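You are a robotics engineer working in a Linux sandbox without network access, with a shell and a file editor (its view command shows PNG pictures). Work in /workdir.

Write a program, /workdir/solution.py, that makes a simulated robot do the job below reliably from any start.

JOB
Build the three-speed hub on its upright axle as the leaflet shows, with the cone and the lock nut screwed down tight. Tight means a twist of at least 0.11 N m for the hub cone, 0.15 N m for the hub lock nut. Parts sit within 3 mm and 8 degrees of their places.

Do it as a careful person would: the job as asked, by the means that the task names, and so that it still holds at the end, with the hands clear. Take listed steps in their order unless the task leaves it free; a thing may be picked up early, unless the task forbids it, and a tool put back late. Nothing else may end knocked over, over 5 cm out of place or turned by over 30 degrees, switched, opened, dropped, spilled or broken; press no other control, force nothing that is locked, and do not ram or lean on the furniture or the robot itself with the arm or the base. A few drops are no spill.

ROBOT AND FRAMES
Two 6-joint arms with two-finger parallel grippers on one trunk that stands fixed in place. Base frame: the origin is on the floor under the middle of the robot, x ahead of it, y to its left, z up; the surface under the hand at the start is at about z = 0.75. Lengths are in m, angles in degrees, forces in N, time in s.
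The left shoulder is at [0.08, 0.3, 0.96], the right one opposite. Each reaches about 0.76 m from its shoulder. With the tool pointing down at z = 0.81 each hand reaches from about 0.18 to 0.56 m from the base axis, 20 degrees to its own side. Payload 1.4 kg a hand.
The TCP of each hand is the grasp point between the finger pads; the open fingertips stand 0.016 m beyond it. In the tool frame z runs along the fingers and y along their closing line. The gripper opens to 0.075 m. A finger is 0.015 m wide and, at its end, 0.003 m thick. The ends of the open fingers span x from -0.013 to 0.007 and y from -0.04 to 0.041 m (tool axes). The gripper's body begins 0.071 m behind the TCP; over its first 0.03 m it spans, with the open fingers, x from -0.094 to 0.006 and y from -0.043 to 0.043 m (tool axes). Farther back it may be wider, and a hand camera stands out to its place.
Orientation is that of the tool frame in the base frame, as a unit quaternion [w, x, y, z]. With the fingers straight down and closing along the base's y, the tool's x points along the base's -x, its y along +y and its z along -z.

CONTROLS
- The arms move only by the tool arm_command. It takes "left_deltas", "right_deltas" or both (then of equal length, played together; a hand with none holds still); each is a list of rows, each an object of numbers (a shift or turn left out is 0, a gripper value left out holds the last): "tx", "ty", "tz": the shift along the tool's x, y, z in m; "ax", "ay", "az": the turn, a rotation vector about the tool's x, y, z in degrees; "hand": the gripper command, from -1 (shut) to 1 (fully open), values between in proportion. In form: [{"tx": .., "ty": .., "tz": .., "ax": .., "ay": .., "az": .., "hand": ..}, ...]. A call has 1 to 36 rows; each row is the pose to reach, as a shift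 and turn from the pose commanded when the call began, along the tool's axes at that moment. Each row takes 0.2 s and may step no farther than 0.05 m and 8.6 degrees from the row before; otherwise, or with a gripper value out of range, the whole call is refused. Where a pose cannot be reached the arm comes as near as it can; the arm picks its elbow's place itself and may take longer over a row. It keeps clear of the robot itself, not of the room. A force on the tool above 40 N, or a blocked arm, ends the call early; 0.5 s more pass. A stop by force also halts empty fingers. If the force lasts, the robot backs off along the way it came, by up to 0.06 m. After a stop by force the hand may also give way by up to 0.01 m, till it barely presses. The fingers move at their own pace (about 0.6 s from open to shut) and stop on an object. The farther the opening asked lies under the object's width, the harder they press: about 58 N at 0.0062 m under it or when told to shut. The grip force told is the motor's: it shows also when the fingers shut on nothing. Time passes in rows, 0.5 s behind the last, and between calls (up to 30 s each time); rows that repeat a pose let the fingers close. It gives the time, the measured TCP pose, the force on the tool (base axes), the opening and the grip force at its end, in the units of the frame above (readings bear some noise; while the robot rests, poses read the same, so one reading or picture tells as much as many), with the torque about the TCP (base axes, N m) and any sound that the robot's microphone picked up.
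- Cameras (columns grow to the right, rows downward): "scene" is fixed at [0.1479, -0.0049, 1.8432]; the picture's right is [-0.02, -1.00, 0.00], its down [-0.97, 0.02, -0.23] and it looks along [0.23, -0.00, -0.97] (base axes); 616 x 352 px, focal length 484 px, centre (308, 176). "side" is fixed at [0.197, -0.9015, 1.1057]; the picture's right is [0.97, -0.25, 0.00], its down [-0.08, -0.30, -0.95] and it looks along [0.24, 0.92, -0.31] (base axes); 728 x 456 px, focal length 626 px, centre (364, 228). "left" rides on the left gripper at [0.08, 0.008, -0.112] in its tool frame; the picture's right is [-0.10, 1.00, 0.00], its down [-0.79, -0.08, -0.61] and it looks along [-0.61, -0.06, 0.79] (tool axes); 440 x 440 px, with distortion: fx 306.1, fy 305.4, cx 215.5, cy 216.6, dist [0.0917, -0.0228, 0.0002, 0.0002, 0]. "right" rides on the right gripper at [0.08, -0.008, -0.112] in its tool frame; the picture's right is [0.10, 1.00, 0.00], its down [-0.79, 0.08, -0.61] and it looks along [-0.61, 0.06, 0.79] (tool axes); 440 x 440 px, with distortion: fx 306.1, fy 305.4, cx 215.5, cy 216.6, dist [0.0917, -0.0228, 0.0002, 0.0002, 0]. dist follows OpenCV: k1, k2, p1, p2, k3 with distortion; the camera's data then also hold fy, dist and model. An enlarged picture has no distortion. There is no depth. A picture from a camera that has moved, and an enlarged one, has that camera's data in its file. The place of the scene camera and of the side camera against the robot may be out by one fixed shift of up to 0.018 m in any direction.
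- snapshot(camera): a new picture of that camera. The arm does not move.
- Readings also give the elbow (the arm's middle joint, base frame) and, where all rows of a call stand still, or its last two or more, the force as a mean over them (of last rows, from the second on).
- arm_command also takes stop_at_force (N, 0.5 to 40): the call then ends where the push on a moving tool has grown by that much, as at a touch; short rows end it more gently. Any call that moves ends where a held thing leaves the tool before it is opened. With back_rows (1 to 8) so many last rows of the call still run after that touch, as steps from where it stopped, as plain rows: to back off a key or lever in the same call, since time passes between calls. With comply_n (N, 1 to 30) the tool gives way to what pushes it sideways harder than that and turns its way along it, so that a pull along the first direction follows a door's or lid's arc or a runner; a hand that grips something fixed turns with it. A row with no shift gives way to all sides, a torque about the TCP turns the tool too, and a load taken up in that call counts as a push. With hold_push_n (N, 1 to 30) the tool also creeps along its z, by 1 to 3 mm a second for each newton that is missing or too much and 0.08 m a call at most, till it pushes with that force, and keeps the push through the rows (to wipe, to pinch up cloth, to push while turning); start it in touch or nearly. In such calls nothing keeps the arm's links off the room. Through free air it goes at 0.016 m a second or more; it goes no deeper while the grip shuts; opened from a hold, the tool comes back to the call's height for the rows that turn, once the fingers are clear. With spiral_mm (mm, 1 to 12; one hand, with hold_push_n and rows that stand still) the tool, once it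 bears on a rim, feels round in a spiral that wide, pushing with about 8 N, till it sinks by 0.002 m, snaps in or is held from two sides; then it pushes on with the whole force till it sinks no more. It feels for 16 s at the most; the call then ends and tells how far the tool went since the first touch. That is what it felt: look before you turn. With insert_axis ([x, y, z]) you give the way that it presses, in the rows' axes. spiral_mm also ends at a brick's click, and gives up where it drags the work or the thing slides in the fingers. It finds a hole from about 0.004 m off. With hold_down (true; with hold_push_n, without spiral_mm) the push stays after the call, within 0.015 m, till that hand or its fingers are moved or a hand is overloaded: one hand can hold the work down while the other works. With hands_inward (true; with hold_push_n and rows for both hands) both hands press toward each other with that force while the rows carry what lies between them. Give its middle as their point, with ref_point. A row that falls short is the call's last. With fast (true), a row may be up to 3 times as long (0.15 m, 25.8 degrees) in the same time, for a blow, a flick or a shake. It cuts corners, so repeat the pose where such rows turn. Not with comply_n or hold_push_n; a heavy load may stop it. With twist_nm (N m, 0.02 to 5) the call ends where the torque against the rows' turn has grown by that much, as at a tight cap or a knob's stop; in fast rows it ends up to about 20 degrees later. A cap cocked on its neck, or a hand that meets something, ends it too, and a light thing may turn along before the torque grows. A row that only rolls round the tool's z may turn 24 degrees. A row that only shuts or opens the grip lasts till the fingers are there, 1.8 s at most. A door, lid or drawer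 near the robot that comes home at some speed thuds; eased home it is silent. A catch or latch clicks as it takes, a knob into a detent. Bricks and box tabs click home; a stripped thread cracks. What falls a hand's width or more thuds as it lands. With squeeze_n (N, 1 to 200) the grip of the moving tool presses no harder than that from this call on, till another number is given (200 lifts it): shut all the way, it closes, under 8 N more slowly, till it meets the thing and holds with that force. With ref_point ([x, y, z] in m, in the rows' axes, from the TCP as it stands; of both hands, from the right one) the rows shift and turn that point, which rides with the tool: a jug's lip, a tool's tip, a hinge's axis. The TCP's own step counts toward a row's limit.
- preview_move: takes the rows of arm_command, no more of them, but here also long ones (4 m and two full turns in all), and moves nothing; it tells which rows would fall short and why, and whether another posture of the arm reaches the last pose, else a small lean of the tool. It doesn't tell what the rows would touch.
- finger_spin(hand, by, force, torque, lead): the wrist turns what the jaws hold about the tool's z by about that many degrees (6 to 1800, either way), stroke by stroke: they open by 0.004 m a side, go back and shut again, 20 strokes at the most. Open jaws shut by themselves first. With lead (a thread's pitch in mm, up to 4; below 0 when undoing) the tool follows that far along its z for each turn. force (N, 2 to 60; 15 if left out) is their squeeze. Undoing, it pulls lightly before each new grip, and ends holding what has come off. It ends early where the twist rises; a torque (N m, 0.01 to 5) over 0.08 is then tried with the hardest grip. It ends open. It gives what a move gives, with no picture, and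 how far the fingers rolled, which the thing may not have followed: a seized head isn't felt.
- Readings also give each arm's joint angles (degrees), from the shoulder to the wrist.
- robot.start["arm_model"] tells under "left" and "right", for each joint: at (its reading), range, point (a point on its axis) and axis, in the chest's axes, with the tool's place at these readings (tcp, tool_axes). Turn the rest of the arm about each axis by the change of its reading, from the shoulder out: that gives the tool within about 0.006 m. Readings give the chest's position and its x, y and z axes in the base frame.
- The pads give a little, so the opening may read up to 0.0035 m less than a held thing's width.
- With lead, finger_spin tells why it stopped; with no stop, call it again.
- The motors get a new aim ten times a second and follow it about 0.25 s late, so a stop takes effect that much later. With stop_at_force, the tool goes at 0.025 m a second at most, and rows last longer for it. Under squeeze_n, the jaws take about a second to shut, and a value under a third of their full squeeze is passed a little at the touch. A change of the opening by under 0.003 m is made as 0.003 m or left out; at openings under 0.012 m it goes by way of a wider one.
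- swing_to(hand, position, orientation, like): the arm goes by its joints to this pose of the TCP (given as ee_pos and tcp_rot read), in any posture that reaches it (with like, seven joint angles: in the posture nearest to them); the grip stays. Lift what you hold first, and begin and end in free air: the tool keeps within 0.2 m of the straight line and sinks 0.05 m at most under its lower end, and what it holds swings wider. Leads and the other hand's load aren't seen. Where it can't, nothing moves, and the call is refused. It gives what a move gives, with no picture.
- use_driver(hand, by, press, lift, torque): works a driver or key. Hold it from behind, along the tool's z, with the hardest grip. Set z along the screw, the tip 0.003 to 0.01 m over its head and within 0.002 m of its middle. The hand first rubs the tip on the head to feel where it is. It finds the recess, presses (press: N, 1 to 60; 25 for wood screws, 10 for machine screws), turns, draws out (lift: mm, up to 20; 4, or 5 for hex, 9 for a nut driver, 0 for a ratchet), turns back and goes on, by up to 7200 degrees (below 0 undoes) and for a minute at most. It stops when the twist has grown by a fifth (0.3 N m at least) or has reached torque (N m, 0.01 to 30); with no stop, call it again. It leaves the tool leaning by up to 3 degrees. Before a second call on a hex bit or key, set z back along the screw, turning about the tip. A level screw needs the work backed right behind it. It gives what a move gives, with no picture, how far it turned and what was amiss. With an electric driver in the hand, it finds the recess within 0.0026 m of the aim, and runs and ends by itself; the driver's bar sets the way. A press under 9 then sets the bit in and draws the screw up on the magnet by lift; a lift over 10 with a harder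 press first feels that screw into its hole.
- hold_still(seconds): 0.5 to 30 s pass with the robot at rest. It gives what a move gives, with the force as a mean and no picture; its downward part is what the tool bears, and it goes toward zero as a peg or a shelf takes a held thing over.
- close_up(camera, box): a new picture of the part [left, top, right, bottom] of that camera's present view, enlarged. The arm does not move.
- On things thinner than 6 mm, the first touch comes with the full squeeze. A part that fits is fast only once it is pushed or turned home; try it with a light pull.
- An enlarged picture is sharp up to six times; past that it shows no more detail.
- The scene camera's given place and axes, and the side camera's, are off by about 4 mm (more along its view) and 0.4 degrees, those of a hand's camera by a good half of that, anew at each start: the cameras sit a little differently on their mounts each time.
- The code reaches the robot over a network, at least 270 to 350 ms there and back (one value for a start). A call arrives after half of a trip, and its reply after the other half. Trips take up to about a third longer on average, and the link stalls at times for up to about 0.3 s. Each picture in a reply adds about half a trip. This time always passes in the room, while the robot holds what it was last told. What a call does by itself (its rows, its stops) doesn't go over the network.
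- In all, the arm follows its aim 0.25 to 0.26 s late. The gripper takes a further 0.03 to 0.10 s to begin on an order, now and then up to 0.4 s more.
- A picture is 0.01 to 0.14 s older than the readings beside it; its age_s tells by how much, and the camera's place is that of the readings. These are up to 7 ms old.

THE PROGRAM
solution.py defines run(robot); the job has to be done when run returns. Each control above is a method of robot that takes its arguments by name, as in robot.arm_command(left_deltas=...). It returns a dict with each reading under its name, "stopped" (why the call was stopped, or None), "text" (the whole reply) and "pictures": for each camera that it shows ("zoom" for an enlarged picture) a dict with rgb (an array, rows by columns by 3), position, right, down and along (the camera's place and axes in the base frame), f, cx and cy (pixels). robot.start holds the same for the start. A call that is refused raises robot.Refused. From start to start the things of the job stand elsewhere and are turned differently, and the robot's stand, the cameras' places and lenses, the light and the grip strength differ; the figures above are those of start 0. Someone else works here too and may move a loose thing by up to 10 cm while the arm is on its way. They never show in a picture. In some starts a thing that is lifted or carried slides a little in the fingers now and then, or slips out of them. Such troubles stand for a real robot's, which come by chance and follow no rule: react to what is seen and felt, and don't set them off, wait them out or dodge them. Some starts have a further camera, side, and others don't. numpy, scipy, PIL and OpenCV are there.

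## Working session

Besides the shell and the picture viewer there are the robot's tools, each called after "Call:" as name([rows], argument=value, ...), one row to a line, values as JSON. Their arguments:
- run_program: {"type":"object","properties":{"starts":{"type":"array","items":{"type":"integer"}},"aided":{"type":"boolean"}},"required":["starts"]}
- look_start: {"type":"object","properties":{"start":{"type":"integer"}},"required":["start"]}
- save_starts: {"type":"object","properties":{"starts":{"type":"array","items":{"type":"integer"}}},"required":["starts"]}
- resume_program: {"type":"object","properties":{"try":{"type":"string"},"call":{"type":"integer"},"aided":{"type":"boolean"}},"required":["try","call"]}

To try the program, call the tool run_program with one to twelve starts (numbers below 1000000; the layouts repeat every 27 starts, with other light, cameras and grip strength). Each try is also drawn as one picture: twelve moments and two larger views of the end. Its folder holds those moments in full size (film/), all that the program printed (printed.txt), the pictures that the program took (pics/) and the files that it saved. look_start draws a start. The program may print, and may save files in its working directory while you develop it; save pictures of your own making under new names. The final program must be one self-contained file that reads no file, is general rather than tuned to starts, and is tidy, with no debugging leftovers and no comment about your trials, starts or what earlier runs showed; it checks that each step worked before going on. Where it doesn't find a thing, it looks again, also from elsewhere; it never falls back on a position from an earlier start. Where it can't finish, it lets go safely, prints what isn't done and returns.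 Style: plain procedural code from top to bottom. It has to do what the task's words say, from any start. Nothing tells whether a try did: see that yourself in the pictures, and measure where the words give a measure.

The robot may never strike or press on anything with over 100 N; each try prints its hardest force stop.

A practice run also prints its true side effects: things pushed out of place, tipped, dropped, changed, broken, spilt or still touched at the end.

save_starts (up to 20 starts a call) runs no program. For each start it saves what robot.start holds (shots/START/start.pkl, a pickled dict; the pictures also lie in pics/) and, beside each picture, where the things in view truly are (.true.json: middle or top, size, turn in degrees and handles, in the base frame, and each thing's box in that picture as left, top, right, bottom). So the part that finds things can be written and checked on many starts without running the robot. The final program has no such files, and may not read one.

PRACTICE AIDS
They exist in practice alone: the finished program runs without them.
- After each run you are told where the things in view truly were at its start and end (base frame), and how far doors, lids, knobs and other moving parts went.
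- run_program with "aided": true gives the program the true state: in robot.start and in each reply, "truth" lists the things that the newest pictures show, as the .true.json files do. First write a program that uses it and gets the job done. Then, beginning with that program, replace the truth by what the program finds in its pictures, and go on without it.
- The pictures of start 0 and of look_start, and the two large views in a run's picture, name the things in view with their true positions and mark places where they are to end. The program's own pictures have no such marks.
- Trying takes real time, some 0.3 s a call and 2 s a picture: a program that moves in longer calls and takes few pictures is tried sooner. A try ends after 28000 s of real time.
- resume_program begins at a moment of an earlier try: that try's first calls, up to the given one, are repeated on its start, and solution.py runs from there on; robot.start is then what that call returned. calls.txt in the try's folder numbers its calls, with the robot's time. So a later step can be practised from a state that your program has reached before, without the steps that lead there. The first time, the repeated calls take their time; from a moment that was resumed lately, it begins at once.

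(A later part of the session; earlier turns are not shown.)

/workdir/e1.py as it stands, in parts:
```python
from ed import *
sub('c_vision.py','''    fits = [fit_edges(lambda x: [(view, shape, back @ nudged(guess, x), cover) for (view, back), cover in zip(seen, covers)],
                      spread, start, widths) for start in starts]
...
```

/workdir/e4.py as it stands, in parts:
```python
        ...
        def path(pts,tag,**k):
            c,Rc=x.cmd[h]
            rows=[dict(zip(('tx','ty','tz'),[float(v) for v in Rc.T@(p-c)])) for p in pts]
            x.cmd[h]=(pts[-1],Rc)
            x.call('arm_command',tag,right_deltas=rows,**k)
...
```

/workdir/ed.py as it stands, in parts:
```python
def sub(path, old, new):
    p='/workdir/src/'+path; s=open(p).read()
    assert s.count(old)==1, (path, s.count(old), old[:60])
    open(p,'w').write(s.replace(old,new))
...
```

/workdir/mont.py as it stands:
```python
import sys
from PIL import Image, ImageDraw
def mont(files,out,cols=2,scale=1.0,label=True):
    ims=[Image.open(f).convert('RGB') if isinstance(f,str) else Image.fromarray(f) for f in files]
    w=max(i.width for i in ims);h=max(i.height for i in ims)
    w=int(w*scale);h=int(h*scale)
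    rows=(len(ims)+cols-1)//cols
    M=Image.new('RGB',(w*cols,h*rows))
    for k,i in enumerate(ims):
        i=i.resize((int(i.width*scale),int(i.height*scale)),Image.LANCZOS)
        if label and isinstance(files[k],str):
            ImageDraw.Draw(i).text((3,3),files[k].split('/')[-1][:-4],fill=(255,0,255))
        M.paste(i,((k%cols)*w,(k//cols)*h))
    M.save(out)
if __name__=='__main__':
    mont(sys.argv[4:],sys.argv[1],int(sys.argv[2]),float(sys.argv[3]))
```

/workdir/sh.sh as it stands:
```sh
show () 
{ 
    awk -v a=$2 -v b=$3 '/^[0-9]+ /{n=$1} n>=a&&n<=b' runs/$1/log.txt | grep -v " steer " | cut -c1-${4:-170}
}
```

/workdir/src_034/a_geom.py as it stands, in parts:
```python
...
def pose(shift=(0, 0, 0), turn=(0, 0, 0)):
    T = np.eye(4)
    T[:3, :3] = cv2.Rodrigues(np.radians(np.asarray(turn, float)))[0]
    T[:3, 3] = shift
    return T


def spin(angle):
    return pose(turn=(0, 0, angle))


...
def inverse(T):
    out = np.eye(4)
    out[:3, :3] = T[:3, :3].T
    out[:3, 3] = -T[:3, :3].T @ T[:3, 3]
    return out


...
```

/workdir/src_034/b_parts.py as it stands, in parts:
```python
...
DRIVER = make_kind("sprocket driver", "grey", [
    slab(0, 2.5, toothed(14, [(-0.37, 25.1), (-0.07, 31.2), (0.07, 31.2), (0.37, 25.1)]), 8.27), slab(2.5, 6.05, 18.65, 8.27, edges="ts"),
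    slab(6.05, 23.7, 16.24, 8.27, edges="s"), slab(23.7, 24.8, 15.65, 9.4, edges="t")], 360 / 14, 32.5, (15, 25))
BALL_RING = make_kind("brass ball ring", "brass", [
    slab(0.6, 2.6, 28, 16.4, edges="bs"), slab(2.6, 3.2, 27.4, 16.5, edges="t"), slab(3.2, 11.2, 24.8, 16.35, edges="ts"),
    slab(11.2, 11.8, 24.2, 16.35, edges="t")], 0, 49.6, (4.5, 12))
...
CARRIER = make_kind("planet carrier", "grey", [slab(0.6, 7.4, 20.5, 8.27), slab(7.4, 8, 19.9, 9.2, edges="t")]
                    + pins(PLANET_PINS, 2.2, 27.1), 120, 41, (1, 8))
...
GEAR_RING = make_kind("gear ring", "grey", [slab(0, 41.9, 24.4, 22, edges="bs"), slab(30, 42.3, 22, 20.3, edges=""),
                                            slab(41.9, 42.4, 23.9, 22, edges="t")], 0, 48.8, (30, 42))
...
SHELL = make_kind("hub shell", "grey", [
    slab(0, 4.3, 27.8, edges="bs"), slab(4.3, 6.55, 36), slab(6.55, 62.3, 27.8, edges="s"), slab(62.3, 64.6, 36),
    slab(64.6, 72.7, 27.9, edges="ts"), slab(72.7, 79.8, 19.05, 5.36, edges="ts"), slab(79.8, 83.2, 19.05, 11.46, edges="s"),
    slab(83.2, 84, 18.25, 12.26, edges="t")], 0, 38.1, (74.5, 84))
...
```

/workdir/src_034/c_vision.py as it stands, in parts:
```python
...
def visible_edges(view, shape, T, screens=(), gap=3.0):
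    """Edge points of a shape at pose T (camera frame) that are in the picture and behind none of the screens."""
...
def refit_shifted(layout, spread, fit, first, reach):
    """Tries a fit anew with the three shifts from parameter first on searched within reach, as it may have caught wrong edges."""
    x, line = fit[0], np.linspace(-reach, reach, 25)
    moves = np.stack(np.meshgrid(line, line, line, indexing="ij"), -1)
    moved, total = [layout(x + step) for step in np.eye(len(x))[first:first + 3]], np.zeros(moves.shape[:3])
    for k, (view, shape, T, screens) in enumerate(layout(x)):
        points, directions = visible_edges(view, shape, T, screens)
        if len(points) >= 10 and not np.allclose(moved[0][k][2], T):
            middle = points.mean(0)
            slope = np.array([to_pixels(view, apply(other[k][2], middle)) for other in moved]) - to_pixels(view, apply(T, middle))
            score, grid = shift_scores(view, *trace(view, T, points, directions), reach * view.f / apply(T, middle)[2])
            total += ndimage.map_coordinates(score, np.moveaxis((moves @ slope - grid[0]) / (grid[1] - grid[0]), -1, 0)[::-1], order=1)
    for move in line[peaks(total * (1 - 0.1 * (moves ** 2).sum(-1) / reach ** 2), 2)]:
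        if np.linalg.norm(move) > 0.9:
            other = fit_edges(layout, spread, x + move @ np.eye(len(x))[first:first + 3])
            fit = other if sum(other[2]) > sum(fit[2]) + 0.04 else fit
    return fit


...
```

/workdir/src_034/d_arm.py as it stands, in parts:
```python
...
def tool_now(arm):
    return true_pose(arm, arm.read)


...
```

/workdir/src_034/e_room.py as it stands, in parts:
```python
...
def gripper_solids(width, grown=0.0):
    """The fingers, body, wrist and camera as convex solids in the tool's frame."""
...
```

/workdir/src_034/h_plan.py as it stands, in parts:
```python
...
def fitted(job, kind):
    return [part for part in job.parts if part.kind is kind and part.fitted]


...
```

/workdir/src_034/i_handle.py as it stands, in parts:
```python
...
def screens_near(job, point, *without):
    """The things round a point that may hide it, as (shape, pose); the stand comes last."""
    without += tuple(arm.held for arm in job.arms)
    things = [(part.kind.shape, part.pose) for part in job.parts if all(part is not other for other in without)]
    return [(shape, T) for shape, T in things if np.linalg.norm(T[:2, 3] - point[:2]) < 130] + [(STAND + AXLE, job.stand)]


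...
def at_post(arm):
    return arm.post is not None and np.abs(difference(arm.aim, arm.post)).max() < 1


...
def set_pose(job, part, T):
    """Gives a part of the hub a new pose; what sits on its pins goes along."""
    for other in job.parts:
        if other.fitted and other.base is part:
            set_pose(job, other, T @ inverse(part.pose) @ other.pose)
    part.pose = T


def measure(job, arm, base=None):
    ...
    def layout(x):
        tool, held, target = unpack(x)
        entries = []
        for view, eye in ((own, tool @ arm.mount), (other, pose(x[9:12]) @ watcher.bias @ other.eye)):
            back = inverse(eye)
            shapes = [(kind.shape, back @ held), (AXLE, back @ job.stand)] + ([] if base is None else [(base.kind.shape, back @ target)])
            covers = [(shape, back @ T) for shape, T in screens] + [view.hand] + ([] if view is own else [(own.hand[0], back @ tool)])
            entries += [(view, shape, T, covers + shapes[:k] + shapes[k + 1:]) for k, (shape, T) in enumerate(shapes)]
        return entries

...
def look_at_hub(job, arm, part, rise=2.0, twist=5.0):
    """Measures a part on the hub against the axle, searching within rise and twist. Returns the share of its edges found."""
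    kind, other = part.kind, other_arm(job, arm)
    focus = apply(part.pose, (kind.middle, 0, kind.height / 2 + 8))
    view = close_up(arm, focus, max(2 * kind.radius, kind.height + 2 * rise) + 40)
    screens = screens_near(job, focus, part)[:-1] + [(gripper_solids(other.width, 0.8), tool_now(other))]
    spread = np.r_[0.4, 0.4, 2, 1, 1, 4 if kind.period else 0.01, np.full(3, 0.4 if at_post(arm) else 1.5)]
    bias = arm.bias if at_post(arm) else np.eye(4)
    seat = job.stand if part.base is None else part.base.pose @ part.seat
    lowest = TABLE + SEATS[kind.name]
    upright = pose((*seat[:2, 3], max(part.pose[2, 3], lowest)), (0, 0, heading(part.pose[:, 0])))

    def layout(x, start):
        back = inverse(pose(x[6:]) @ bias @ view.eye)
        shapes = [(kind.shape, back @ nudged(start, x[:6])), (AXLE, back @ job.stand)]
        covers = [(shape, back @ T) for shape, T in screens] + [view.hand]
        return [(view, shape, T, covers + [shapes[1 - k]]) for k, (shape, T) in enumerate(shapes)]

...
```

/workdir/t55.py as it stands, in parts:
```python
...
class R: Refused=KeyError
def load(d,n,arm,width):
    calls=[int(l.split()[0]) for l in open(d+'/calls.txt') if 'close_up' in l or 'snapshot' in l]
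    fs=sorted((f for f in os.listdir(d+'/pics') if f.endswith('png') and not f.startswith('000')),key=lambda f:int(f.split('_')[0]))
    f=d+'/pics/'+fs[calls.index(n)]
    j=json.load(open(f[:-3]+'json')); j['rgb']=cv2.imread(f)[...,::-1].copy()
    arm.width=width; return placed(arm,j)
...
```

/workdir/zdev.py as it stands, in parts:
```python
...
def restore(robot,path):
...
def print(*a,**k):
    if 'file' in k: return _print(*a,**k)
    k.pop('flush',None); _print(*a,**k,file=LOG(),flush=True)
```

View /workdir/runs/035_start123/film.png

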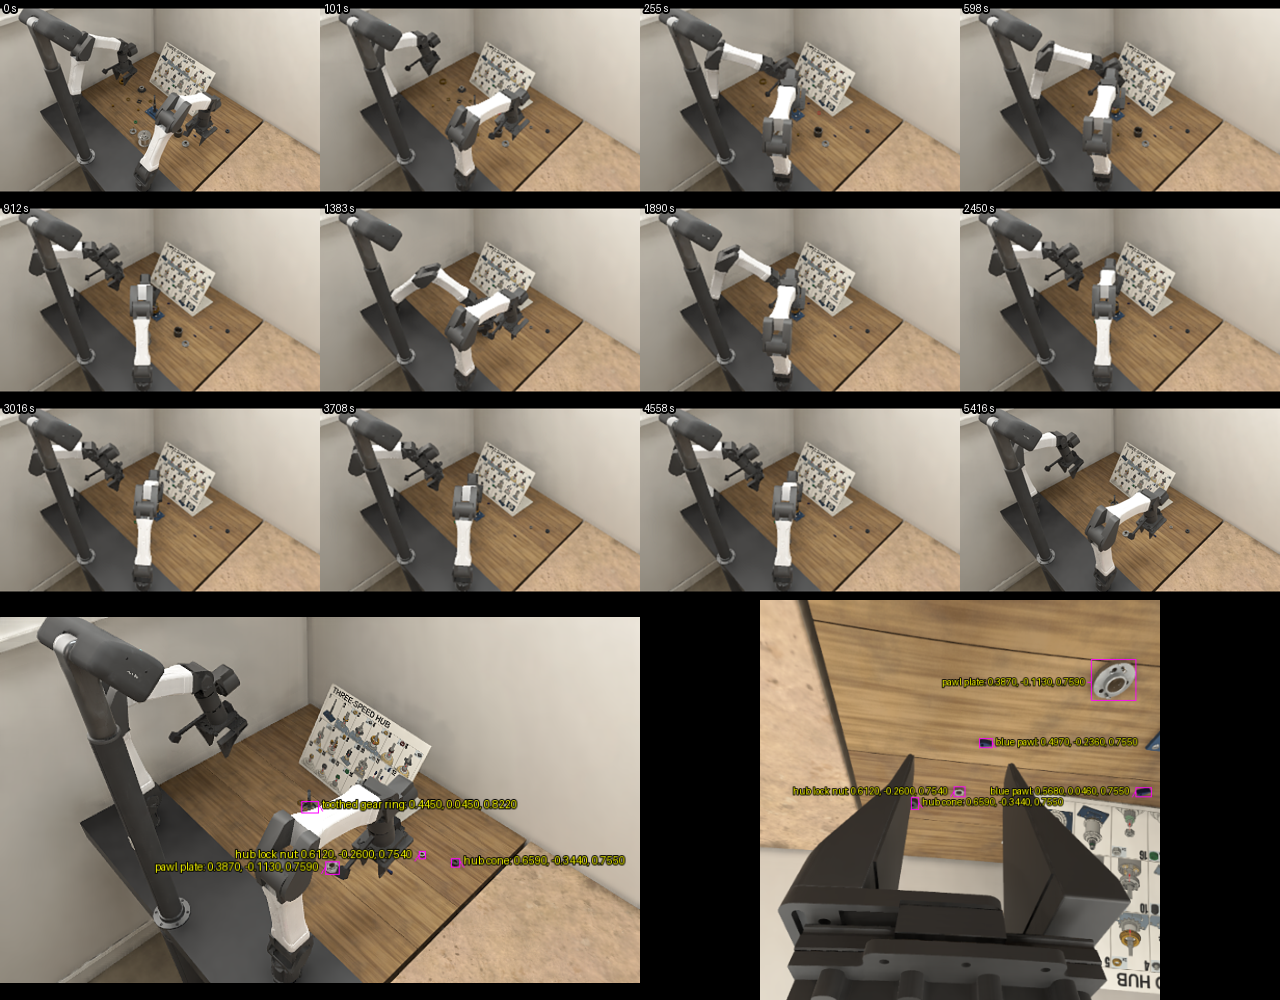

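```bash
cd /workdir; grep "hub planet carrier" runs/035_start123/log.txt | cut -c1-130; . ./sh.sh; show 035_start123 660 692 170 | grep -v "preview\|identify" | head -30; python3 mont.py m.png 3 0.9 runs/035_start123/n0698_hub.jpg runs/035_start123/n0697_hub.jpg $(ls runs/035_start123/n*_hub.jpg | tail -1); cat src/h_plan.py | sed -n 1,124p
```

```text
443 636 hub planet carrier [-0.79 -0.62 72.25 0.39 -116.42] [0.45 0.83 -0.72] [0.63 0.82]
444 636 hub planet carrier [-0.58 0.04 72.15 0.8 -116.09] [0.35 -0.23 -0.35] [0.65 0.81]
449 636 hub planet carrier [-0.59 0.04 72.14 0.83 -116.01] [0.34 -0.34 -0.42] [0.65 0.81]
489 702 hub planet carrier [-0.36 0.13 72.31 0.77 -115.43] [0. -0.3 -0.44] [0.66 0.82]
496 702 hub planet carrier [-0.39 -0.84 72.31 0.46 -115.35] [0.55 0.54 -0.69] [0.61 0.83]
501 717 hub planet carrier [-0.48 -0.6 72.1 0.17 -115.05] [0.86 0.47 0.29] [0.61 0.68]
509 729 hub planet carrier [-0.48 -0.17 71.92 0.4 -49.36] [-0.88 1.39 -0.3] [0.67 0.63]
558 803 hub planet carrier [-0.68 -0.23 72.09 0.4 -45.95] [0.3 0.55 -0.59] [0.66 0.86]
561 803 hub planet carrier [-0.46 0.38 72.1 0.79 -46.41] [0.35 -0.12 -0.46] [0.58 0.81]
566 818 hub planet carrier [-0.81 -0.05 72.02 0.13 -46.66] [0.81 0.41 0.43] [0.64 0.71]
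574 834 hub planet carrier [-0.07 -0.14 71.95 0.37 103.55] [-1.23 0.05 -0.61] [0.59 0.66]
631 922 hub planet carrier [-0.06 0.4 72.02 0.41 104.92] [-0.1 -0.49 -0.37] [0.63 0.87]
698 1020 hub planet carrier [-0.24 -0.26 71.75 1.39 106.12] [-0.81 -1.1 -0.12] [0.31 0.8]
906 1367 hub planet carrier [-0.1 -0.03 72.4 1.27 131.08] [0.06 0.14 -0.25] [0.37 0.77]
1090 1679 hub planet carrier [-0.05 0.03 72.16 0.99 142.48] [0.01 0.08 -0.24] [0.42 0.77]
1127 1740 hub planet carrier [0.01 -0.05 72.06 1.03 142.52] [0.06 0.07 -0.29] [0.42 0.79]
1336 2092 hub planet carrier [-0.02 -0.17 71.98 1.34 144.16] [0.1 0.2 -0.32] [0.41 0.8]
1530 2417 hub planet carrier [-0.34 -0.49 71.76 0.62 126.07] [-0.07 0.06 -0.3] [0.34 0.83]
1712 2719 hub planet carrier [-0.44 -0.43 72.15 1.06 126.46] [-0.01 -0.04 -0.27] [0.37 0.82]
1919 3064 hub planet carrier [-0.28 -0.28 72.26 1.03 125.9] [-0.04 -0.02 -0.23] [0.36 0.82]
2103 3362 hub planet carrier [-0.45 -0.38 70.76 0.43 126.11] [0.01 -0. -0.35] [0.4 0.82]
2338 3753 hub planet carrier [-0.22 -0.25 72.19 1.41 126.41] [-0.03 0.01 -0.23] [0.39 0.81]
2534 4080 hub planet carrier [0.1 0.13 72.13 2.26 123.49] [-0.06 0.07 -0.2] [0.34 0.81]
2750 4442 hub planet carrier [-0.02 -0.06 72.36 1.6 126.42] [-0.01 0.07 -0.16] [0.36 0.82]
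2967 4799 hub planet carrier [-0.09 -0.02 72.4 1.73 126.08] [-0.03 0.03 -0.18] [0.37 0.8]
3165 5121 hub planet carrier [-0.03 0.09 71.4 0.57 106.93] [0.02 -0.02 -0.29] [0.32 0.8]
661 963 measure [0.1 0.1 -0. 0. 0. 0. -1.4 1.6 0.3 -1.1 -0.2 0.4] [0.69 0.39 0.65 0.53]
661 963 line up [0.69 -0.44 1.48 0.1 0.09 0.]
667 974 measure [-0.1 -0. 0. 0.1 0.1 -0. 4.3 -2.7 -3.8 0.7 -1.6 -0.5] [0.68 0.26 0.6 0.58] REFIT from [0.21 1.77 -0.49] [0.68 0.44 0.68 0.18]
667 974 line up [-3.65 3.99 8.2 0.27 -0.03 -0.]
671 980 measure [-0. -0. 0. -0. -0. -0. 3.1 -2.7 -3.6 0.2 -2.1 -0.2] [0.68 0.26 0.63 0.56]
671 980 line up [1.11 0.86 0.12 0.45 -0.21 -0.]
675 986 measure [-0. -0. 0. -0. 0. -0. 3.1 -2.5 -3.3 0.2 -2. -0.2] [0.68 0.25 0.63 0.6]
675 986 line up [0.07 0.29 -0.72 0.39 -0.03 -0.]
682 995 lower 87 [0.7 0.2 94.8 -0.4] [0.5 0.5 92.7 -0.5] [-0.1 0.1 90.6 -0.5] [0.1 -0. 88.3 -1.] [1. 0.4 88.1 0.2] [1.5 0.5 88. 1.9] [1.8 2.5 87.5 4.8]
684 998 lower 49.4 [3.1 -0.7 86.5 9.4] [8.3 3.1 86. 9.6]
685 1001 wiggle 1 [8.23 3.11] 86.0 [-1.4, -1.2, 7.6]
686 1004 wiggle 2 [8.81 3.27] 86.08 [-4.0, -4.6, 3.8]
687 1007 wiggle 3 [10.77 3.51] 85.56 [-4.5, -5.0, 6.1]
688 1010 wiggle 4 [10.95 3.82] 86.07 [5.4, 4.4, 6.2]
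691 1015 adrift right False [-0.39 -1.23 -6.28 -0.26 0.21 -0.08]
# ---------------------------------------------------------------- choosing how to hold a part

FINGER_GAP = 4.0
SWING_GAP = 7.5
OVER_BASE = 5.4  # the height at which the fingertips pass over the stand's base plate
CROSSING = 150.0  # how far a hand may reach into the other's half
PITCHES = (0, 10, 20, 25, 30, 35, 40, 45, 50)
# The least and the best lean of the hand, where it takes more than usual to keep it off the axle.
LEANS = {LARGE_CAGE.name: (35, 45), DRIVER.name: (35, 45), BALL_RING.name: (50, 50), SPRING.name: (30, 43), CLUTCH.name: (30, 40),
         CARRIER.name: (25, 36), PLANET.name: (35, 40), GEAR_RING.name: (25, 32)}
TIP, SUN = (AXLE_TIP, 1.6), (SUN_TOP, 0.9)
# For each kind: the heights of its underside at which it has to be lined up, each with the millimetres allowed; its seat's height.
GATES = {LARGE_CAGE.name: (TIP, SUN), DRIVER.name: (TIP, SUN), BALL_RING.name: ((AXLE_TIP, 4), (54.4, 0.45)), SPRING.name: (TIP, SUN),
         CLUTCH.name: (TIP, SUN), CARRIER.name: (TIP, SUN), PLANET.name: ((99, 0.5),), GEAR_RING.name: ((AXLE_TIP, 4), (92, 0.7)),
         PLATE.name: (TIP, (99, 0.5)), PAWL.name: ((109, 0.5),), SHELL.name: ((AXLE_TIP, 4), (109, 1.5), (92, 0.7)),
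         SMALL_CAGE.name: ((AXLE_TIP, 0.7),), CONE.name: ((AXLE_TIP, 0.6),), SPACER.name: ((AXLE_TIP, 0.7),), NUT.name: ((AXLE_TIP, 0.6),)}
SEATS = {LARGE_CAGE.name: 28.3, DRIVER.name: 29.6, BALL_RING.name: 38.4, SPRING.name: 54.7, CLUTCH.name: 63.4, CARRIER.name: 72,
         PLANET.name: 79.7, GEAR_RING.name: 49.4, PLATE.name: 91.8, PAWL.name: 99.7, SHELL.name: 42.5, SMALL_CAGE.name: 121.7,
         CONE.name: 130, SPACER.name: 140.2, NUT.name: 148.2}
# Parts that fit closely round another part.
GUIDES = {BALL_RING.name: DRIVER, SHELL.name: GEAR_RING}
# The twists in N m at which screwing stops: well above tight, well below what harms the thread.
TWISTS = {CONE.name: 0.2, NUT.name: 0.26}
# Parts that go onto pins: the kind that carries the pins, and the seats in its frame.
PINNED = {PLANET.name: (CARRIER, PLANET_PINS), PAWL.name: (PLATE, [T @ spin(6) for T in PAWL_PINS]),
          PLATE.name: (CARRIER, [spin(angle) @ pose((0, 0, 20)) for angle in (0, 120, 240)])}


def fitted(job, kind):
    return [part for part in job.parts if part.kind is kind and part.fitted]


def lying(job, kind):
    return [part for part in job.parts if part.kind is kind and not part.fitted]


def free_pins(job, kind):
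    """The part whose pins take this kind, and the free seats on it."""
    if kind.name not in PINNED:
        return None, []
    base, seats = PINNED[kind.name]
    return fitted(job, base)[0], [seat for seat in seats if not any(part.seat is seat for part in fitted(job, kind))]


def width_of(kind, grip):
    return 8.0 if kind is PAWL and grip % 180 == 0 else kind.width


def hold_of(kind, grip, pitch, lowest=0.0):
    """The tool's pose in a part's frame: the pads' lowest corner at the foot of the band, the part amid the pads."""
    low, high = max(kind.band[0], lowest), kind.band[1]
    slope, height = np.tan(np.radians(pitch)), min(5, (high - low) / 2 + 1)
    front = 13 * np.cos(np.radians(pitch)) + (height - 13 * np.sin(np.radians(pitch))) * np.tan(np.radians(30 - pitch))
    front = min(front, height / max(slope, 0.01))
    T = tool_pose((0, 0, 0), grip, pitch)
    foot = (kind.middle, 0, low + max(0, -13 * np.sin(np.radians(pitch))))
    return pose(foot - toward(grip) * (front - height * slope) / 2 - apply(T, (6, 0, 15))) @ T


def line_of_sight(arm):
    eye = arm.stated_mount[:3, 3]
    return convex(np.r_[box(*[(-3, 3)] * 3) + eye, box(*[(-5, 5)] * 3) + 0.3 * eye + (0, 0, 6)])


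def best_grips(job, arm, part, at, pitch, grips, most=1, gap=FINGER_GAP, lowest=0.0):
    """The grips by which the arm can take a part that lies at a pose, the most natural first, with their costs.

    The fingers come down with that gap to the part, no lower than lowest, and need about as much room on their outside.
    """
    if arm.outward * at[1, 3] < -CROSSING:
        return []
    points = obstacles(job, arm, part, parking_pose(other_arm(job, arm)))
    points = points[(np.linalg.norm(points[:, :2] - at[:2, 3], axis=1) < 230) & (points[:, 2] > TABLE + lowest - 0.3)]
    turns = {grip: abs(wrap(heading(at[:, 0]) + grip - bearing(arm, at[:3, 3]))) for grip in grips}
    found, sight = [], line_of_sight(arm)
    for grip in sorted((grip for grip in grips if turns[grip] < 115), key=turns.get):
        if len(found) >= most and turns[grip] / 40 > sorted(found)[most - 1][0]:
            break
        T = at @ hold_of(part.kind, grip, pitch, lowest)
        solids, room = gripper_solids(width_of(part.kind, grip) + 2 * gap) + (sight,), 50
        for height in (0, 15, 40, 80):
            room = min(room, clearance(job, raised(T, height), solids, points, floor=False)) if room > gap - 1.5 else room
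        near_trunk = min(distance_to(TRUNK[0], apply(T, solid.corners)).min() for solid in solids) < 25
        if room > gap - 1.5 and reaches(arm, T) and reaches(arm, raised(T, 45)) and not (near_trunk and meets_body(arm, T)):
            found.append((turns[grip] / 40 + max(0, 10 - room) / 3 + stretch(arm, T) / 9, grip))
    return sorted(found)[:most]


def over_seat(job, kind, yaw, grip, height):
    """A part's pose at a height over its seat, when the hand holds it by grip and heads along yaw. Pins are on the near side."""
    T = spin(yaw - grip)
    if kind is PAWL:
        T = T @ inverse(PINNED[kind.name][1][0])
        T = pose(-T[:3, 3]) @ spin(yaw - grip)
    if kind is PLANET:
        T = pose(-np.hypot(*PLANET_PINS[0][:2, 3]) * toward(yaw)) @ T
    return pose((*job.stand[:2, 3], TABLE + height - T[2, 3])) @ T


def base_turn(job, kind, yaw, grip):
    """The least turn of the pins' bearer that brings a free seat under a part brought along yaw, and that seat."""
    base, seats = free_pins(job, kind)
    T = inverse(job.stand) @ over_seat(job, kind, yaw, grip, 0)
    places = [inverse(job.stand) @ base.pose @ seat for seat in seats]
    turns = [wrap(heading(T[:, 3]) - heading(place[:, 3]) if kind is PLANET else heading(T[:, 0]) - heading(place[:, 0])) for place in places]
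    best = int(np.argmin(np.abs(turns)))
    return turns[best], seats[best]


def turning_cost(job, kind, yaw, grip):
    """The cost of turning the pins' bearer for a part. For the plate it can't be turned: the gear ring covers it by then."""
    turn = abs(base_turn(job, kind, yaw, grip)[0]) if kind.name in PINNED else 0
    return 0 if turn <= 6 else np.inf if kind is PLATE else 1.5 + turn / 120


def over_hub(job, T, within=45):
    return np.linalg.norm(T[:2, 3] - job.stand[:2, 3]) < within


def off_hub(job, points):
    return points[np.linalg.norm(points[:, :2] - job.stand[:2, 3], axis=1) > 40]


def best_berths(job, arm, kind, pitch):
```

View /workdir/m.png

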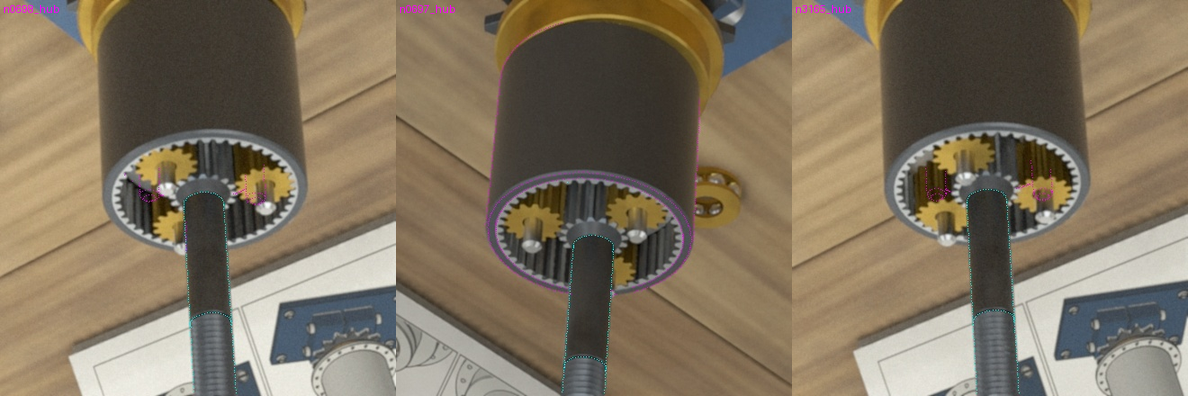

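```bash
cd /workdir; . ./sh.sh; show 035_start123 636 661 170 | grep -v "preview\|identify" | head -30; python3 mont.py m.png 2 0.9 runs/035_start123/n0661_measure.jpg runs/035_start123/n0667_measure.jpg; grep -h REFIT runs/03[45]*/log.txt | wc -l;  grep -h " measure " runs/03[45]*/log.txt | wc -l
```

```text
636 930 look right gear ring 0.7 [1.54 -2.19 -0.94 0.26 -0.42 -0.]
640 935 look right gear ring 0.73 [-0.82 0.99 0.42 0.08 -0.4 0.]
641 937 width 47.9 50.1
643 939 hand right gear ring 0.73 [-0.04 -0.02 0.31 -0.05 -0.53 0.]
643 939 adrift right False [-7.14 -2.05 -9.25 -0.43 1.58 0.17]
646 946 hand right gear ring 0.69 [-0.02 -0.01 -0.03 -0. 0.07 0.]
648 946 measure [-0.2 -0.1 0.1 -0.1 0.1 0. 0. -0.1 0.9 -1.8 0.1 0.5] [0.68 0.72 0.72 0.67]
648 946 line up [5.94 3.77 -13.13 0.73 -1.3 -0.01]
651 951 measure [0.1 0. -0. -0. -0.1 0. -1.4 1.3 0.9 -1.8 0. 0.7] [0.69 0.72 0.7 0.74]
651 951 line up [0.53 -2.82 2.81 0.42 -0.25 -0.]
654 955 lower 155.9 [-0.4 -0.4 157.5 -0.4] [0.4 -0. 156.8 -0.5] [0.1 -0.6 154.7 0.3]
656 959 lower 99 [-0.3 1.5 124.3 -2.6] [0.2 0.4 99.2 0.1]
658 959 measure [0. 0. 0. 0.1 -0. 0. -0.4 0.9 0.5 -1.2 -0.2 0.4] [0.68 0.42 0.65 0.81]
658 959 line up [-0.79 -2.12 -3.57 -0.09 0.18 -0.]
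661 963 measure [0.1 0.1 -0. 0. 0. 0. -1.4 1.6 0.3 -1.1 -0.2 0.4] [0.69 0.39 0.65 0.53]
661 963 line up [0.69 -0.44 1.48 0.1 0.09 0.]
107
2300
```

View /workdir/m.png

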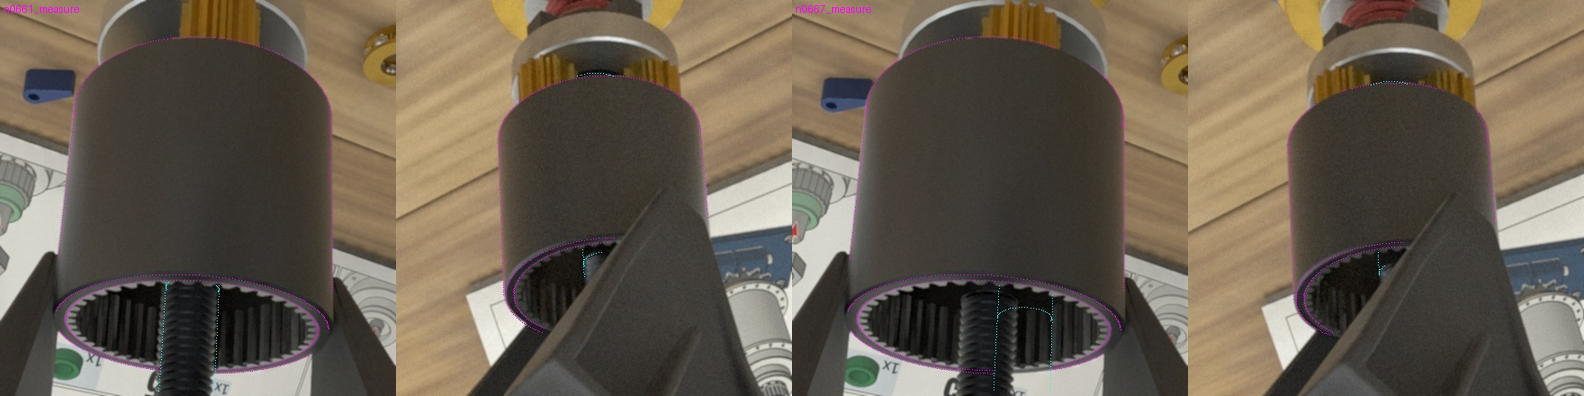

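```bash
cd /workdir; cat > t68.py <<'E'
import glob,re,numpy as np
for d in sorted(glob.glob('runs/03[45]_start*')):
    L=open(d+'/log.txt').read().split('\n'); prev=None; kind=None
    M=[]
    for l in L:
        if ' WAY ' in l: kind=' '.join(l.split(' WAY ')[1].split()[:-6]); M.append(None)
        if ' measure ' in l:
            g=[np.array(a.split(),float) for a in re.findall(r'\[(.*?)\]',l)]
            M.append((l.split()[0],kind,g))
    for k,m in enumerate(M):
        if m and len(m[2])>2:
            x,f,x0,f0=m[2]
            if np.linalg.norm(x[6:9]-x0)>2.5:
                p=M[k-1] and M[k-1][2][0][6:9]; n=k+1<len(M) and M[k+1] and M[k+1][2][0][6:9]
                print(d[5:],m[0],m[1],'prev',p,'first',x0,'refit',x[6:9],'next',n,f0[1::2] if len(f)==4 else f0[[1,2,4,5]],f[1::2] if len(f)==4 else f[[1,2,4,5]])
E
python3 t68.py | sed 's/  */ /g; s/\[ /[/g; s/ \]/]/g' | cut -c1-220
```

```text
034_start55 359 red spring prev [0.4 0.7 -0.2] first [2.06 -0.68 -0.97] refit [-1.6 0.6 0.4] next [-2. 1. 0.6] [0.73 0.79] [0.53 0.79]
034_start55 735 gear ring prev None first [-0.54 -0.26 0.39] refit [1.3 -1.9 -0.6] next [-2.1 1.2 0.3] [0.02 0.66] [0.25 0.68]
034_start55 739 gear ring prev [1.3 -1.9 -0.6] first [1. -1.71 -0.32] refit [-2.1 1.2 0.3] next [0.3 -1.2 -0.4] [0.09 0.88] [0.44 0.81]
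034_start55 748 gear ring prev [-2.1 1.2 0.3] first [-0.65 1.16 1.02] refit [0.3 -1.2 -0.4] next [-1.6 0.8 1.1] [0.42 0.33] [0.31 0.67]
034_start55 754 gear ring prev [0.3 -1.2 -0.4] first [0.3 -1. -0.7] refit [-1.6 0.8 1.1] next [-1.4 1. 1.] [0.26 0.66] [0.5 0.58]
034_start56 1228 small ball cage prev [1.8 0.1 -0.7] first [1.7 -0.17 -0.25] refit [4.2 -0.6 -1.7] next [4.3 -0.4 -1.9] [0.66 0.74] [0.85 0.82]
034_start56 1271 hub cone prev [-0.6 -0.2 0.5] first [0.23 -0.45 -0.6] refit [-1.6 1.7 0.6] next [-0.8 0.9 0.4] [0.26 0.82] [0.59 0.82]
034_start59 1223 hub cone prev [-0.2 0.2 0.8] first [0.37 0.65 -0.57] refit [-1.4 2.3 0.5] next [-1.8 2.1 1.2] [0.25 0.67] [0.55 0.67]
034_start60 415 red spring prev [-0.7 2. 0.8] first [1.43 0.92 -0.22] refit [-1.1 2. 0.9] next None [0.68 0.73] [0.47 0.72]
034_start63 654 gear ring prev None first [0.58 -1.01 -0.34] refit [-2. 1.4 1.3] next [-1.6 1.2 0.1] [0.01 0.68] [0.43 0.67]
034_start63 669 gear ring prev [-1.2 1.3 1.5] first [-1.21 1.4 0.99] refit [0.5 -0.4 -0.4] next [0.6 -0.1 -0.8] [0.44 0.61] [0.27 0.78]
034_start64 398 red spring prev None first [2.14 0.3 -0.14] refit [-1.5 1.9 1.8] next [-1.6 2.2 1.2] [0.65 0.52] [0.47 0.55]
034_start73 291 red spring prev [-1.6 -1.3 1.3] first [-0.74 -1.54 -0.49] refit [-3. 0.6 1.6] next [-2.6 -0. 1.3] [0.21 0.81] [0.4 0.83]
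034_start73 616 gear ring prev [-0.9 0.4 0.9] first [-1.21 0.27 -0.07] refit [2.6 -4.2 -2.8] next [-1. 0.8 0.6] [0.49 0.] [0.25 0.92]
034_start73 622 gear ring prev [2.6 -4.2 -2.8] first [1.83 -3.3 -3.12] refit [-1. 0.8 0.6] next [-1.4 0.5 0.8] [0.2 0.48] [0.4 0.72]
034_start73 1137 lock nut prev [0.6 -1.6 -0.9] first [-0.81 -1.39 0.98] refit [1.8 0.6 -0.3] next [2. 0.3 -0.6] [0.24 0.68] [0.62 0.69]
034_start75 603 gear ring prev [-0.7 -1.1 -0.] first [-0.15 -0.7 -0.36] refit [-2.4 0.6 0.] next [-0.2 0.5 0.7] [0.01 0.84] [0.64 0.81]
035_start116 223 brass ball ring prev None first [2.53 -0.6 -1.57] refit [-0.2 2.7 -0.3] next [-0.5 2.5 0.3] [0.15 0.77] [0.75 0.8]
035_start116 307 red spring prev None first [0.76 0.11 0.48] refit [-3.9 2.2 2.6] next [-3.4 2.4 2.4] [0.62 0.77] [0.45 0.77]
035_start123 309 red spring prev [-4.8 0.3 1.8] first [-1.66 2.15 0.59] refit [-0.6 -2.2 -1.5] next [-1. 2.1 -0.2] [0.43 0.74] [0.33 0.72]
035_start123 313 red spring prev [-0.6 -2.2 -1.5] first [-1.34 -1.33 -0.8] refit [-1. 2.1 -0.2] next [-2.7 1.2 1.1] [0.2 0.72] [0.57 0.73]
035_start123 415 planet carrier prev [-0.4 -1.6 -0.3] first [-1.01 -2.07 0.83] refit [1.2 0.2 -0.2] next [-0.3 -1.3 0.6] [0.56 0.81] [0.67 0.8]
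035_start123 421 planet carrier prev [-0.3 -1.3 0.6] first [-1.12 -2.29 1.] refit [0.9 -0.2 -0.3] next [1.2 -0.3 -1.] [0.56 0.85] [0.65 0.83]
035_start123 667 gear ring prev [-1.4 1.6 0.3] first [0.21 1.77 -0.49] refit [4.3 -2.7 -3.8] next [3.1 -2.7 -3.6] [0.44 0.18] [0.26 0.58]
035_start123 2273 pawl plate prev [0.4 3. -0.8] first [0.16 1.39 -0.32] refit [-2.2 3.8 1.8] next [-0.4 2.6 0.2] [0.52 0.33 0. 0.36] [0.12 0.33 0.79 0.4]
035_start128 429 sliding clutch prev [-1.3 -1.2 0.6] first [-1.73 -1.31 1.55] refit [0.1 0.2 0.5] next [-0.1 0.6 0.5] [0.25 0.83] [0.53 0.83]
035_start128 812 pawl plate prev [0.8 0.1 0.2] first [1.03 0.33 -1.07] refit [-0.8 2.2 0.2] next [0. 1.5 0.3] [0.06 0.9] [0.62 0.89]
035_start130 171 large ball cage prev [0. 2.5 0.2] first [0.63 2.45 -0.07] refit [-4.3 4.4 0.7] next [-5.4 5.9 1.2] [0.32 0.86] [0.3 0.9]
035_start130 184 large ball cage prev [-5.4 5.9 1.2] first [-3.16 7.54 0.79] refit [-2.8 1.6 0.3] next [-3.5 1.1 -0.1] [0.15 0.8] [0.55 0.74]
035_start131 308 red spring prev None first [2.12 1.2 -0.04] refit [-2.4 -1.9 1.9] next [-4.3 -0.1 1.8] [0.55 0.82] [0.45 0.81]
035_start131 314 red spring prev [-2.4 -1.9 1.9] first [-1.92 -1.68 0.54] refit [-4.3 -0.1 1.8] next [-3.5 -0.4 1.6] [0.12 0.84] [0.48 0.84]
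035_start131 1072 small ball cage prev [1.4 0.9 -0.5] first [1.77 1.11 -1.34] refit [-0.1 2.7 -0.1] next [0.1 2.3 -0.2] [0.08 0.81] [0.56 0.81]
035_start133 883 gear ring prev [-0.9 -1.6 0.9] first [0.19 -1.02 -0.03] refit [-1.9 0.6 0.3] next [-1.4 -0.4 1.] [0. 0.79] [0.47 0.73]
035_start133 979 pawl plate prev [-0.9 -0.6 0.4] first [-2.74 -0.75 1.62] refit [0.3 1.4 -0.2] next [-0.1 1.5 0.] [0.31 0.67] [0.57 0.67]
```

```bash
cd /workdir; python3 - <<'E'
from ed import *
sub('c_vision.py','''    moved, total = [layout(x + step) for step in np.eye(len(x))[first:first + 3]], np.zeros(moves.shape[:3])
    for k, (view, shape, T, screens) in enumerate(layout(x)):
        points, directions = visible_edges(view, shape, T, screens)
''','''    moved, total, trust = [layout(x + step) for step in np.eye(len(x))[first:first + 3]], np.zeros(moves.shape[:3]), []
    for k, (view, shape, T, screens) in enumerate(layout(x)):
        points, directions = visible_edges(view, shape, T, screens)
        trust.append(min(len(points) / 90, 1) ** 2)
''')
sub('c_vision.py','''            total += ndimage.map_coordinates(score, np.moveaxis((moves @ slope - grid[0]) / (grid[1] - grid[0]), -1, 0)[::-1], order=1)
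''','''            cells = np.moveaxis((moves @ slope - grid[0]) / (grid[1] - grid[0]), -1, 0)[::-1]
            total += trust[k] * ndimage.map_coordinates(score, cells, order=1)
''')
sub('c_vision.py','''sum(other[2]) > sum(fit[2]) + 0.04''','''np.dot(trust, other[2]) > np.dot(trust, fit[2]) + 0.04''')
sub('h_plan.py','GUIDES = {BALL_RING.name: DRIVER, SHELL','GUIDES = {BALL_RING.name: DRIVER, GEAR_RING.name: CARRIER, SHELL')
sub('i_handle.py','''    screens = screens_near(job, focus, part)[:-1] + [(gripper_solids(other.width, 0.8), tool_now(other))]
''','''    riders = [rider for rider in job.parts if rider.fitted and rider.base is part]
    screens = screens_near(job, focus, part, *riders)[:-1] + [(gripper_solids(other.width, 0.8), tool_now(other))]
''')
sub('i_handle.py','''        covers = [(shape, back @ T) for shape, T in screens] + [view.hand]
        return [(view, shape, T, covers + [shapes[1 - k]])''','''        covers = [(shape, back @ T) for shape, T in screens] + [view.hand]
        covers += [(rider.kind.shape, shapes[0][1] @ inverse(part.pose) @ rider.pose) for rider in riders]
        return [(view, shape, T, covers + [shapes[1 - k]])''')
E
./mk.sh zdev.py x8.py
cat > t69.py <<'E'
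exec(open('t55.py').read().split("def dataset")[0])
from multiprocessing import Pool
OUT=[]
def note(tag,*a):
    if tag=='hub': OUT.append((a[2][4],a[4][0],[len(visible_edges(*e)[0]) for e in a[0]]))
def one(d):
    global close_up
    cv2.setNumThreads(1)
    if not os.path.exists(d+'/cp_10.pkl'): return ''
    L=open(d+'/log.txt').read().split('CHECKPOINT 10')[1].split('\n')
    k=[k for k,l in enumerate(L) if 'hub planet carrier' in l][0]
    n=int(L[k].split()[0]); side=[l for l in L[:k] if 'WAY' in l][-1].split()[5]
    s=d[5:]
    for tw,off in ((10,0),(60,0),(60,42),(60,-23)):
        job=restore(R(),d+'/cp_10.pkl'); arm=[a for a in job.arms if a.side!=side][0]
        if not at_post(arm): return s+' not at post'
        view=load(d,n,arm,75); close_up=lambda *a: view
        base=fitted(job,CARRIER)[0]; set_pose(job,base,base.pose@spin(off))
        look_at_hub(job,arm,base,0,tw); s+='  %6.1f %.2f %d'%(OUT[-1][0]%120,OUT[-1][1],OUT[-1][2][0])
    return s
if __name__=='__main__':
    with Pool(2) as P: print('\n'.join(x for x in P.map(one,sorted(glob.glob('runs/03[245]_start*'))) if x))
E
python3 t69.py
```

```text
032_start0    65.1 0.61 128    65.1 0.61 128    65.0 0.61 128    65.0 0.60 128
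032_start11    69.8 0.64 135    70.0 0.63 138    70.0 0.63 138    70.0 0.63 138
032_start13    73.0 0.63 134    73.0 0.63 134    73.5 0.62 132    73.5 0.63 132
032_start14    69.6 0.63 187    69.6 0.63 187    69.6 0.63 187    69.6 0.63 187
032_start15   103.5 0.65 133   101.5 0.59 153   101.5 0.61 155   101.5 0.61 155
032_start16    71.7 0.57 194    71.7 0.57 194    71.7 0.57 194    71.7 0.57 194
032_start18     6.7 0.61 188     6.7 0.61 188     6.7 0.61 188     6.7 0.61 188
032_start22   103.4 0.64 185   103.4 0.64 185   103.4 0.64 185   103.4 0.64 185
032_start23    75.6 0.64 120    75.6 0.63 122    75.7 0.65 120    75.7 0.65 120
032_start24    71.4 0.64 138    71.4 0.64 138    71.3 0.64 138    71.3 0.64 138
032_start25    69.0 0.37 204    69.0 0.37 204    66.1 0.41 204    66.1 0.40 203
032_start26    63.9 0.67 127    63.9 0.67 127    64.1 0.68 128    64.1 0.68 128
034_start55   112.6 0.45 127   112.8 0.44 127   112.7 0.46 127   112.7 0.46 127
034_start56    84.2 0.61 193    84.2 0.61 193    84.2 0.62 193    84.2 0.62 193
034_start57    77.0 0.56 186    77.0 0.56 186    77.1 0.56 186    77.1 0.57 186
034_start58    81.6 0.69 132    81.9 0.67 129    81.7 0.68 133    82.0 0.67 130
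034_start59    17.0 0.36 218    72.3 0.37 121    24.8 0.57 192    24.8 0.57 193
034_start60    99.1 0.60 154    99.1 0.60 154   101.9 0.60 137   101.9 0.60 136
034_start61    83.7 0.61 201    83.7 0.61 201    83.7 0.60 201    83.7 0.60 201
034_start63    64.3 0.44 186    63.9 0.44 186    64.0 0.44 186    64.0 0.44 186
034_start64    76.8 0.55 201    76.8 0.55 201    76.8 0.55 201    76.8 0.55 201
034_start73    66.7 0.61 188    66.7 0.61 188    66.6 0.61 187    66.6 0.61 188
034_start75    82.6 0.64 135    82.6 0.64 135    82.4 0.64 135    82.4 0.64 135
035_start108    66.0 0.62 145    66.0 0.62 145    65.9 0.60 145    66.0 0.60 145
035_start111    74.3 0.56 171    20.1 0.39 194    74.4 0.54 174    74.4 0.54 174
035_start116    69.5 0.55 184    69.5 0.55 184    69.4 0.56 185    69.4 0.56 185
035_start120    81.4 0.55 130    81.4 0.55 130    80.9 0.55 135    80.9 0.55 135
035_start123   115.1 0.35 146    31.9 0.38 204    31.9 0.39 205    40.9 0.40 185
035_start125   105.5 0.60 197   105.5 0.60 197   105.5 0.60 198   105.5 0.60 198
035_start128    72.8 0.54 201    72.8 0.54 201    72.8 0.54 201    72.8 0.54 201
035_start130    99.9 0.62 202    99.9 0.62 202   100.0 0.62 202   100.0 0.62 202
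035_start131    73.6 0.69 136    73.6 0.69 136    73.6 0.69 136    73.6 0.70 136
035_start132    69.8 0.63 136    69.8 0.63 136    69.8 0.64 136    69.8 0.64 137
035_start133    70.8 0.53 127     9.5 0.42 185     6.1 0.38 198     9.2 0.43 191
035_start134    66.7 0.59 136    67.2 0.59 134    66.8 0.59 135    66.9 0.59 135
```

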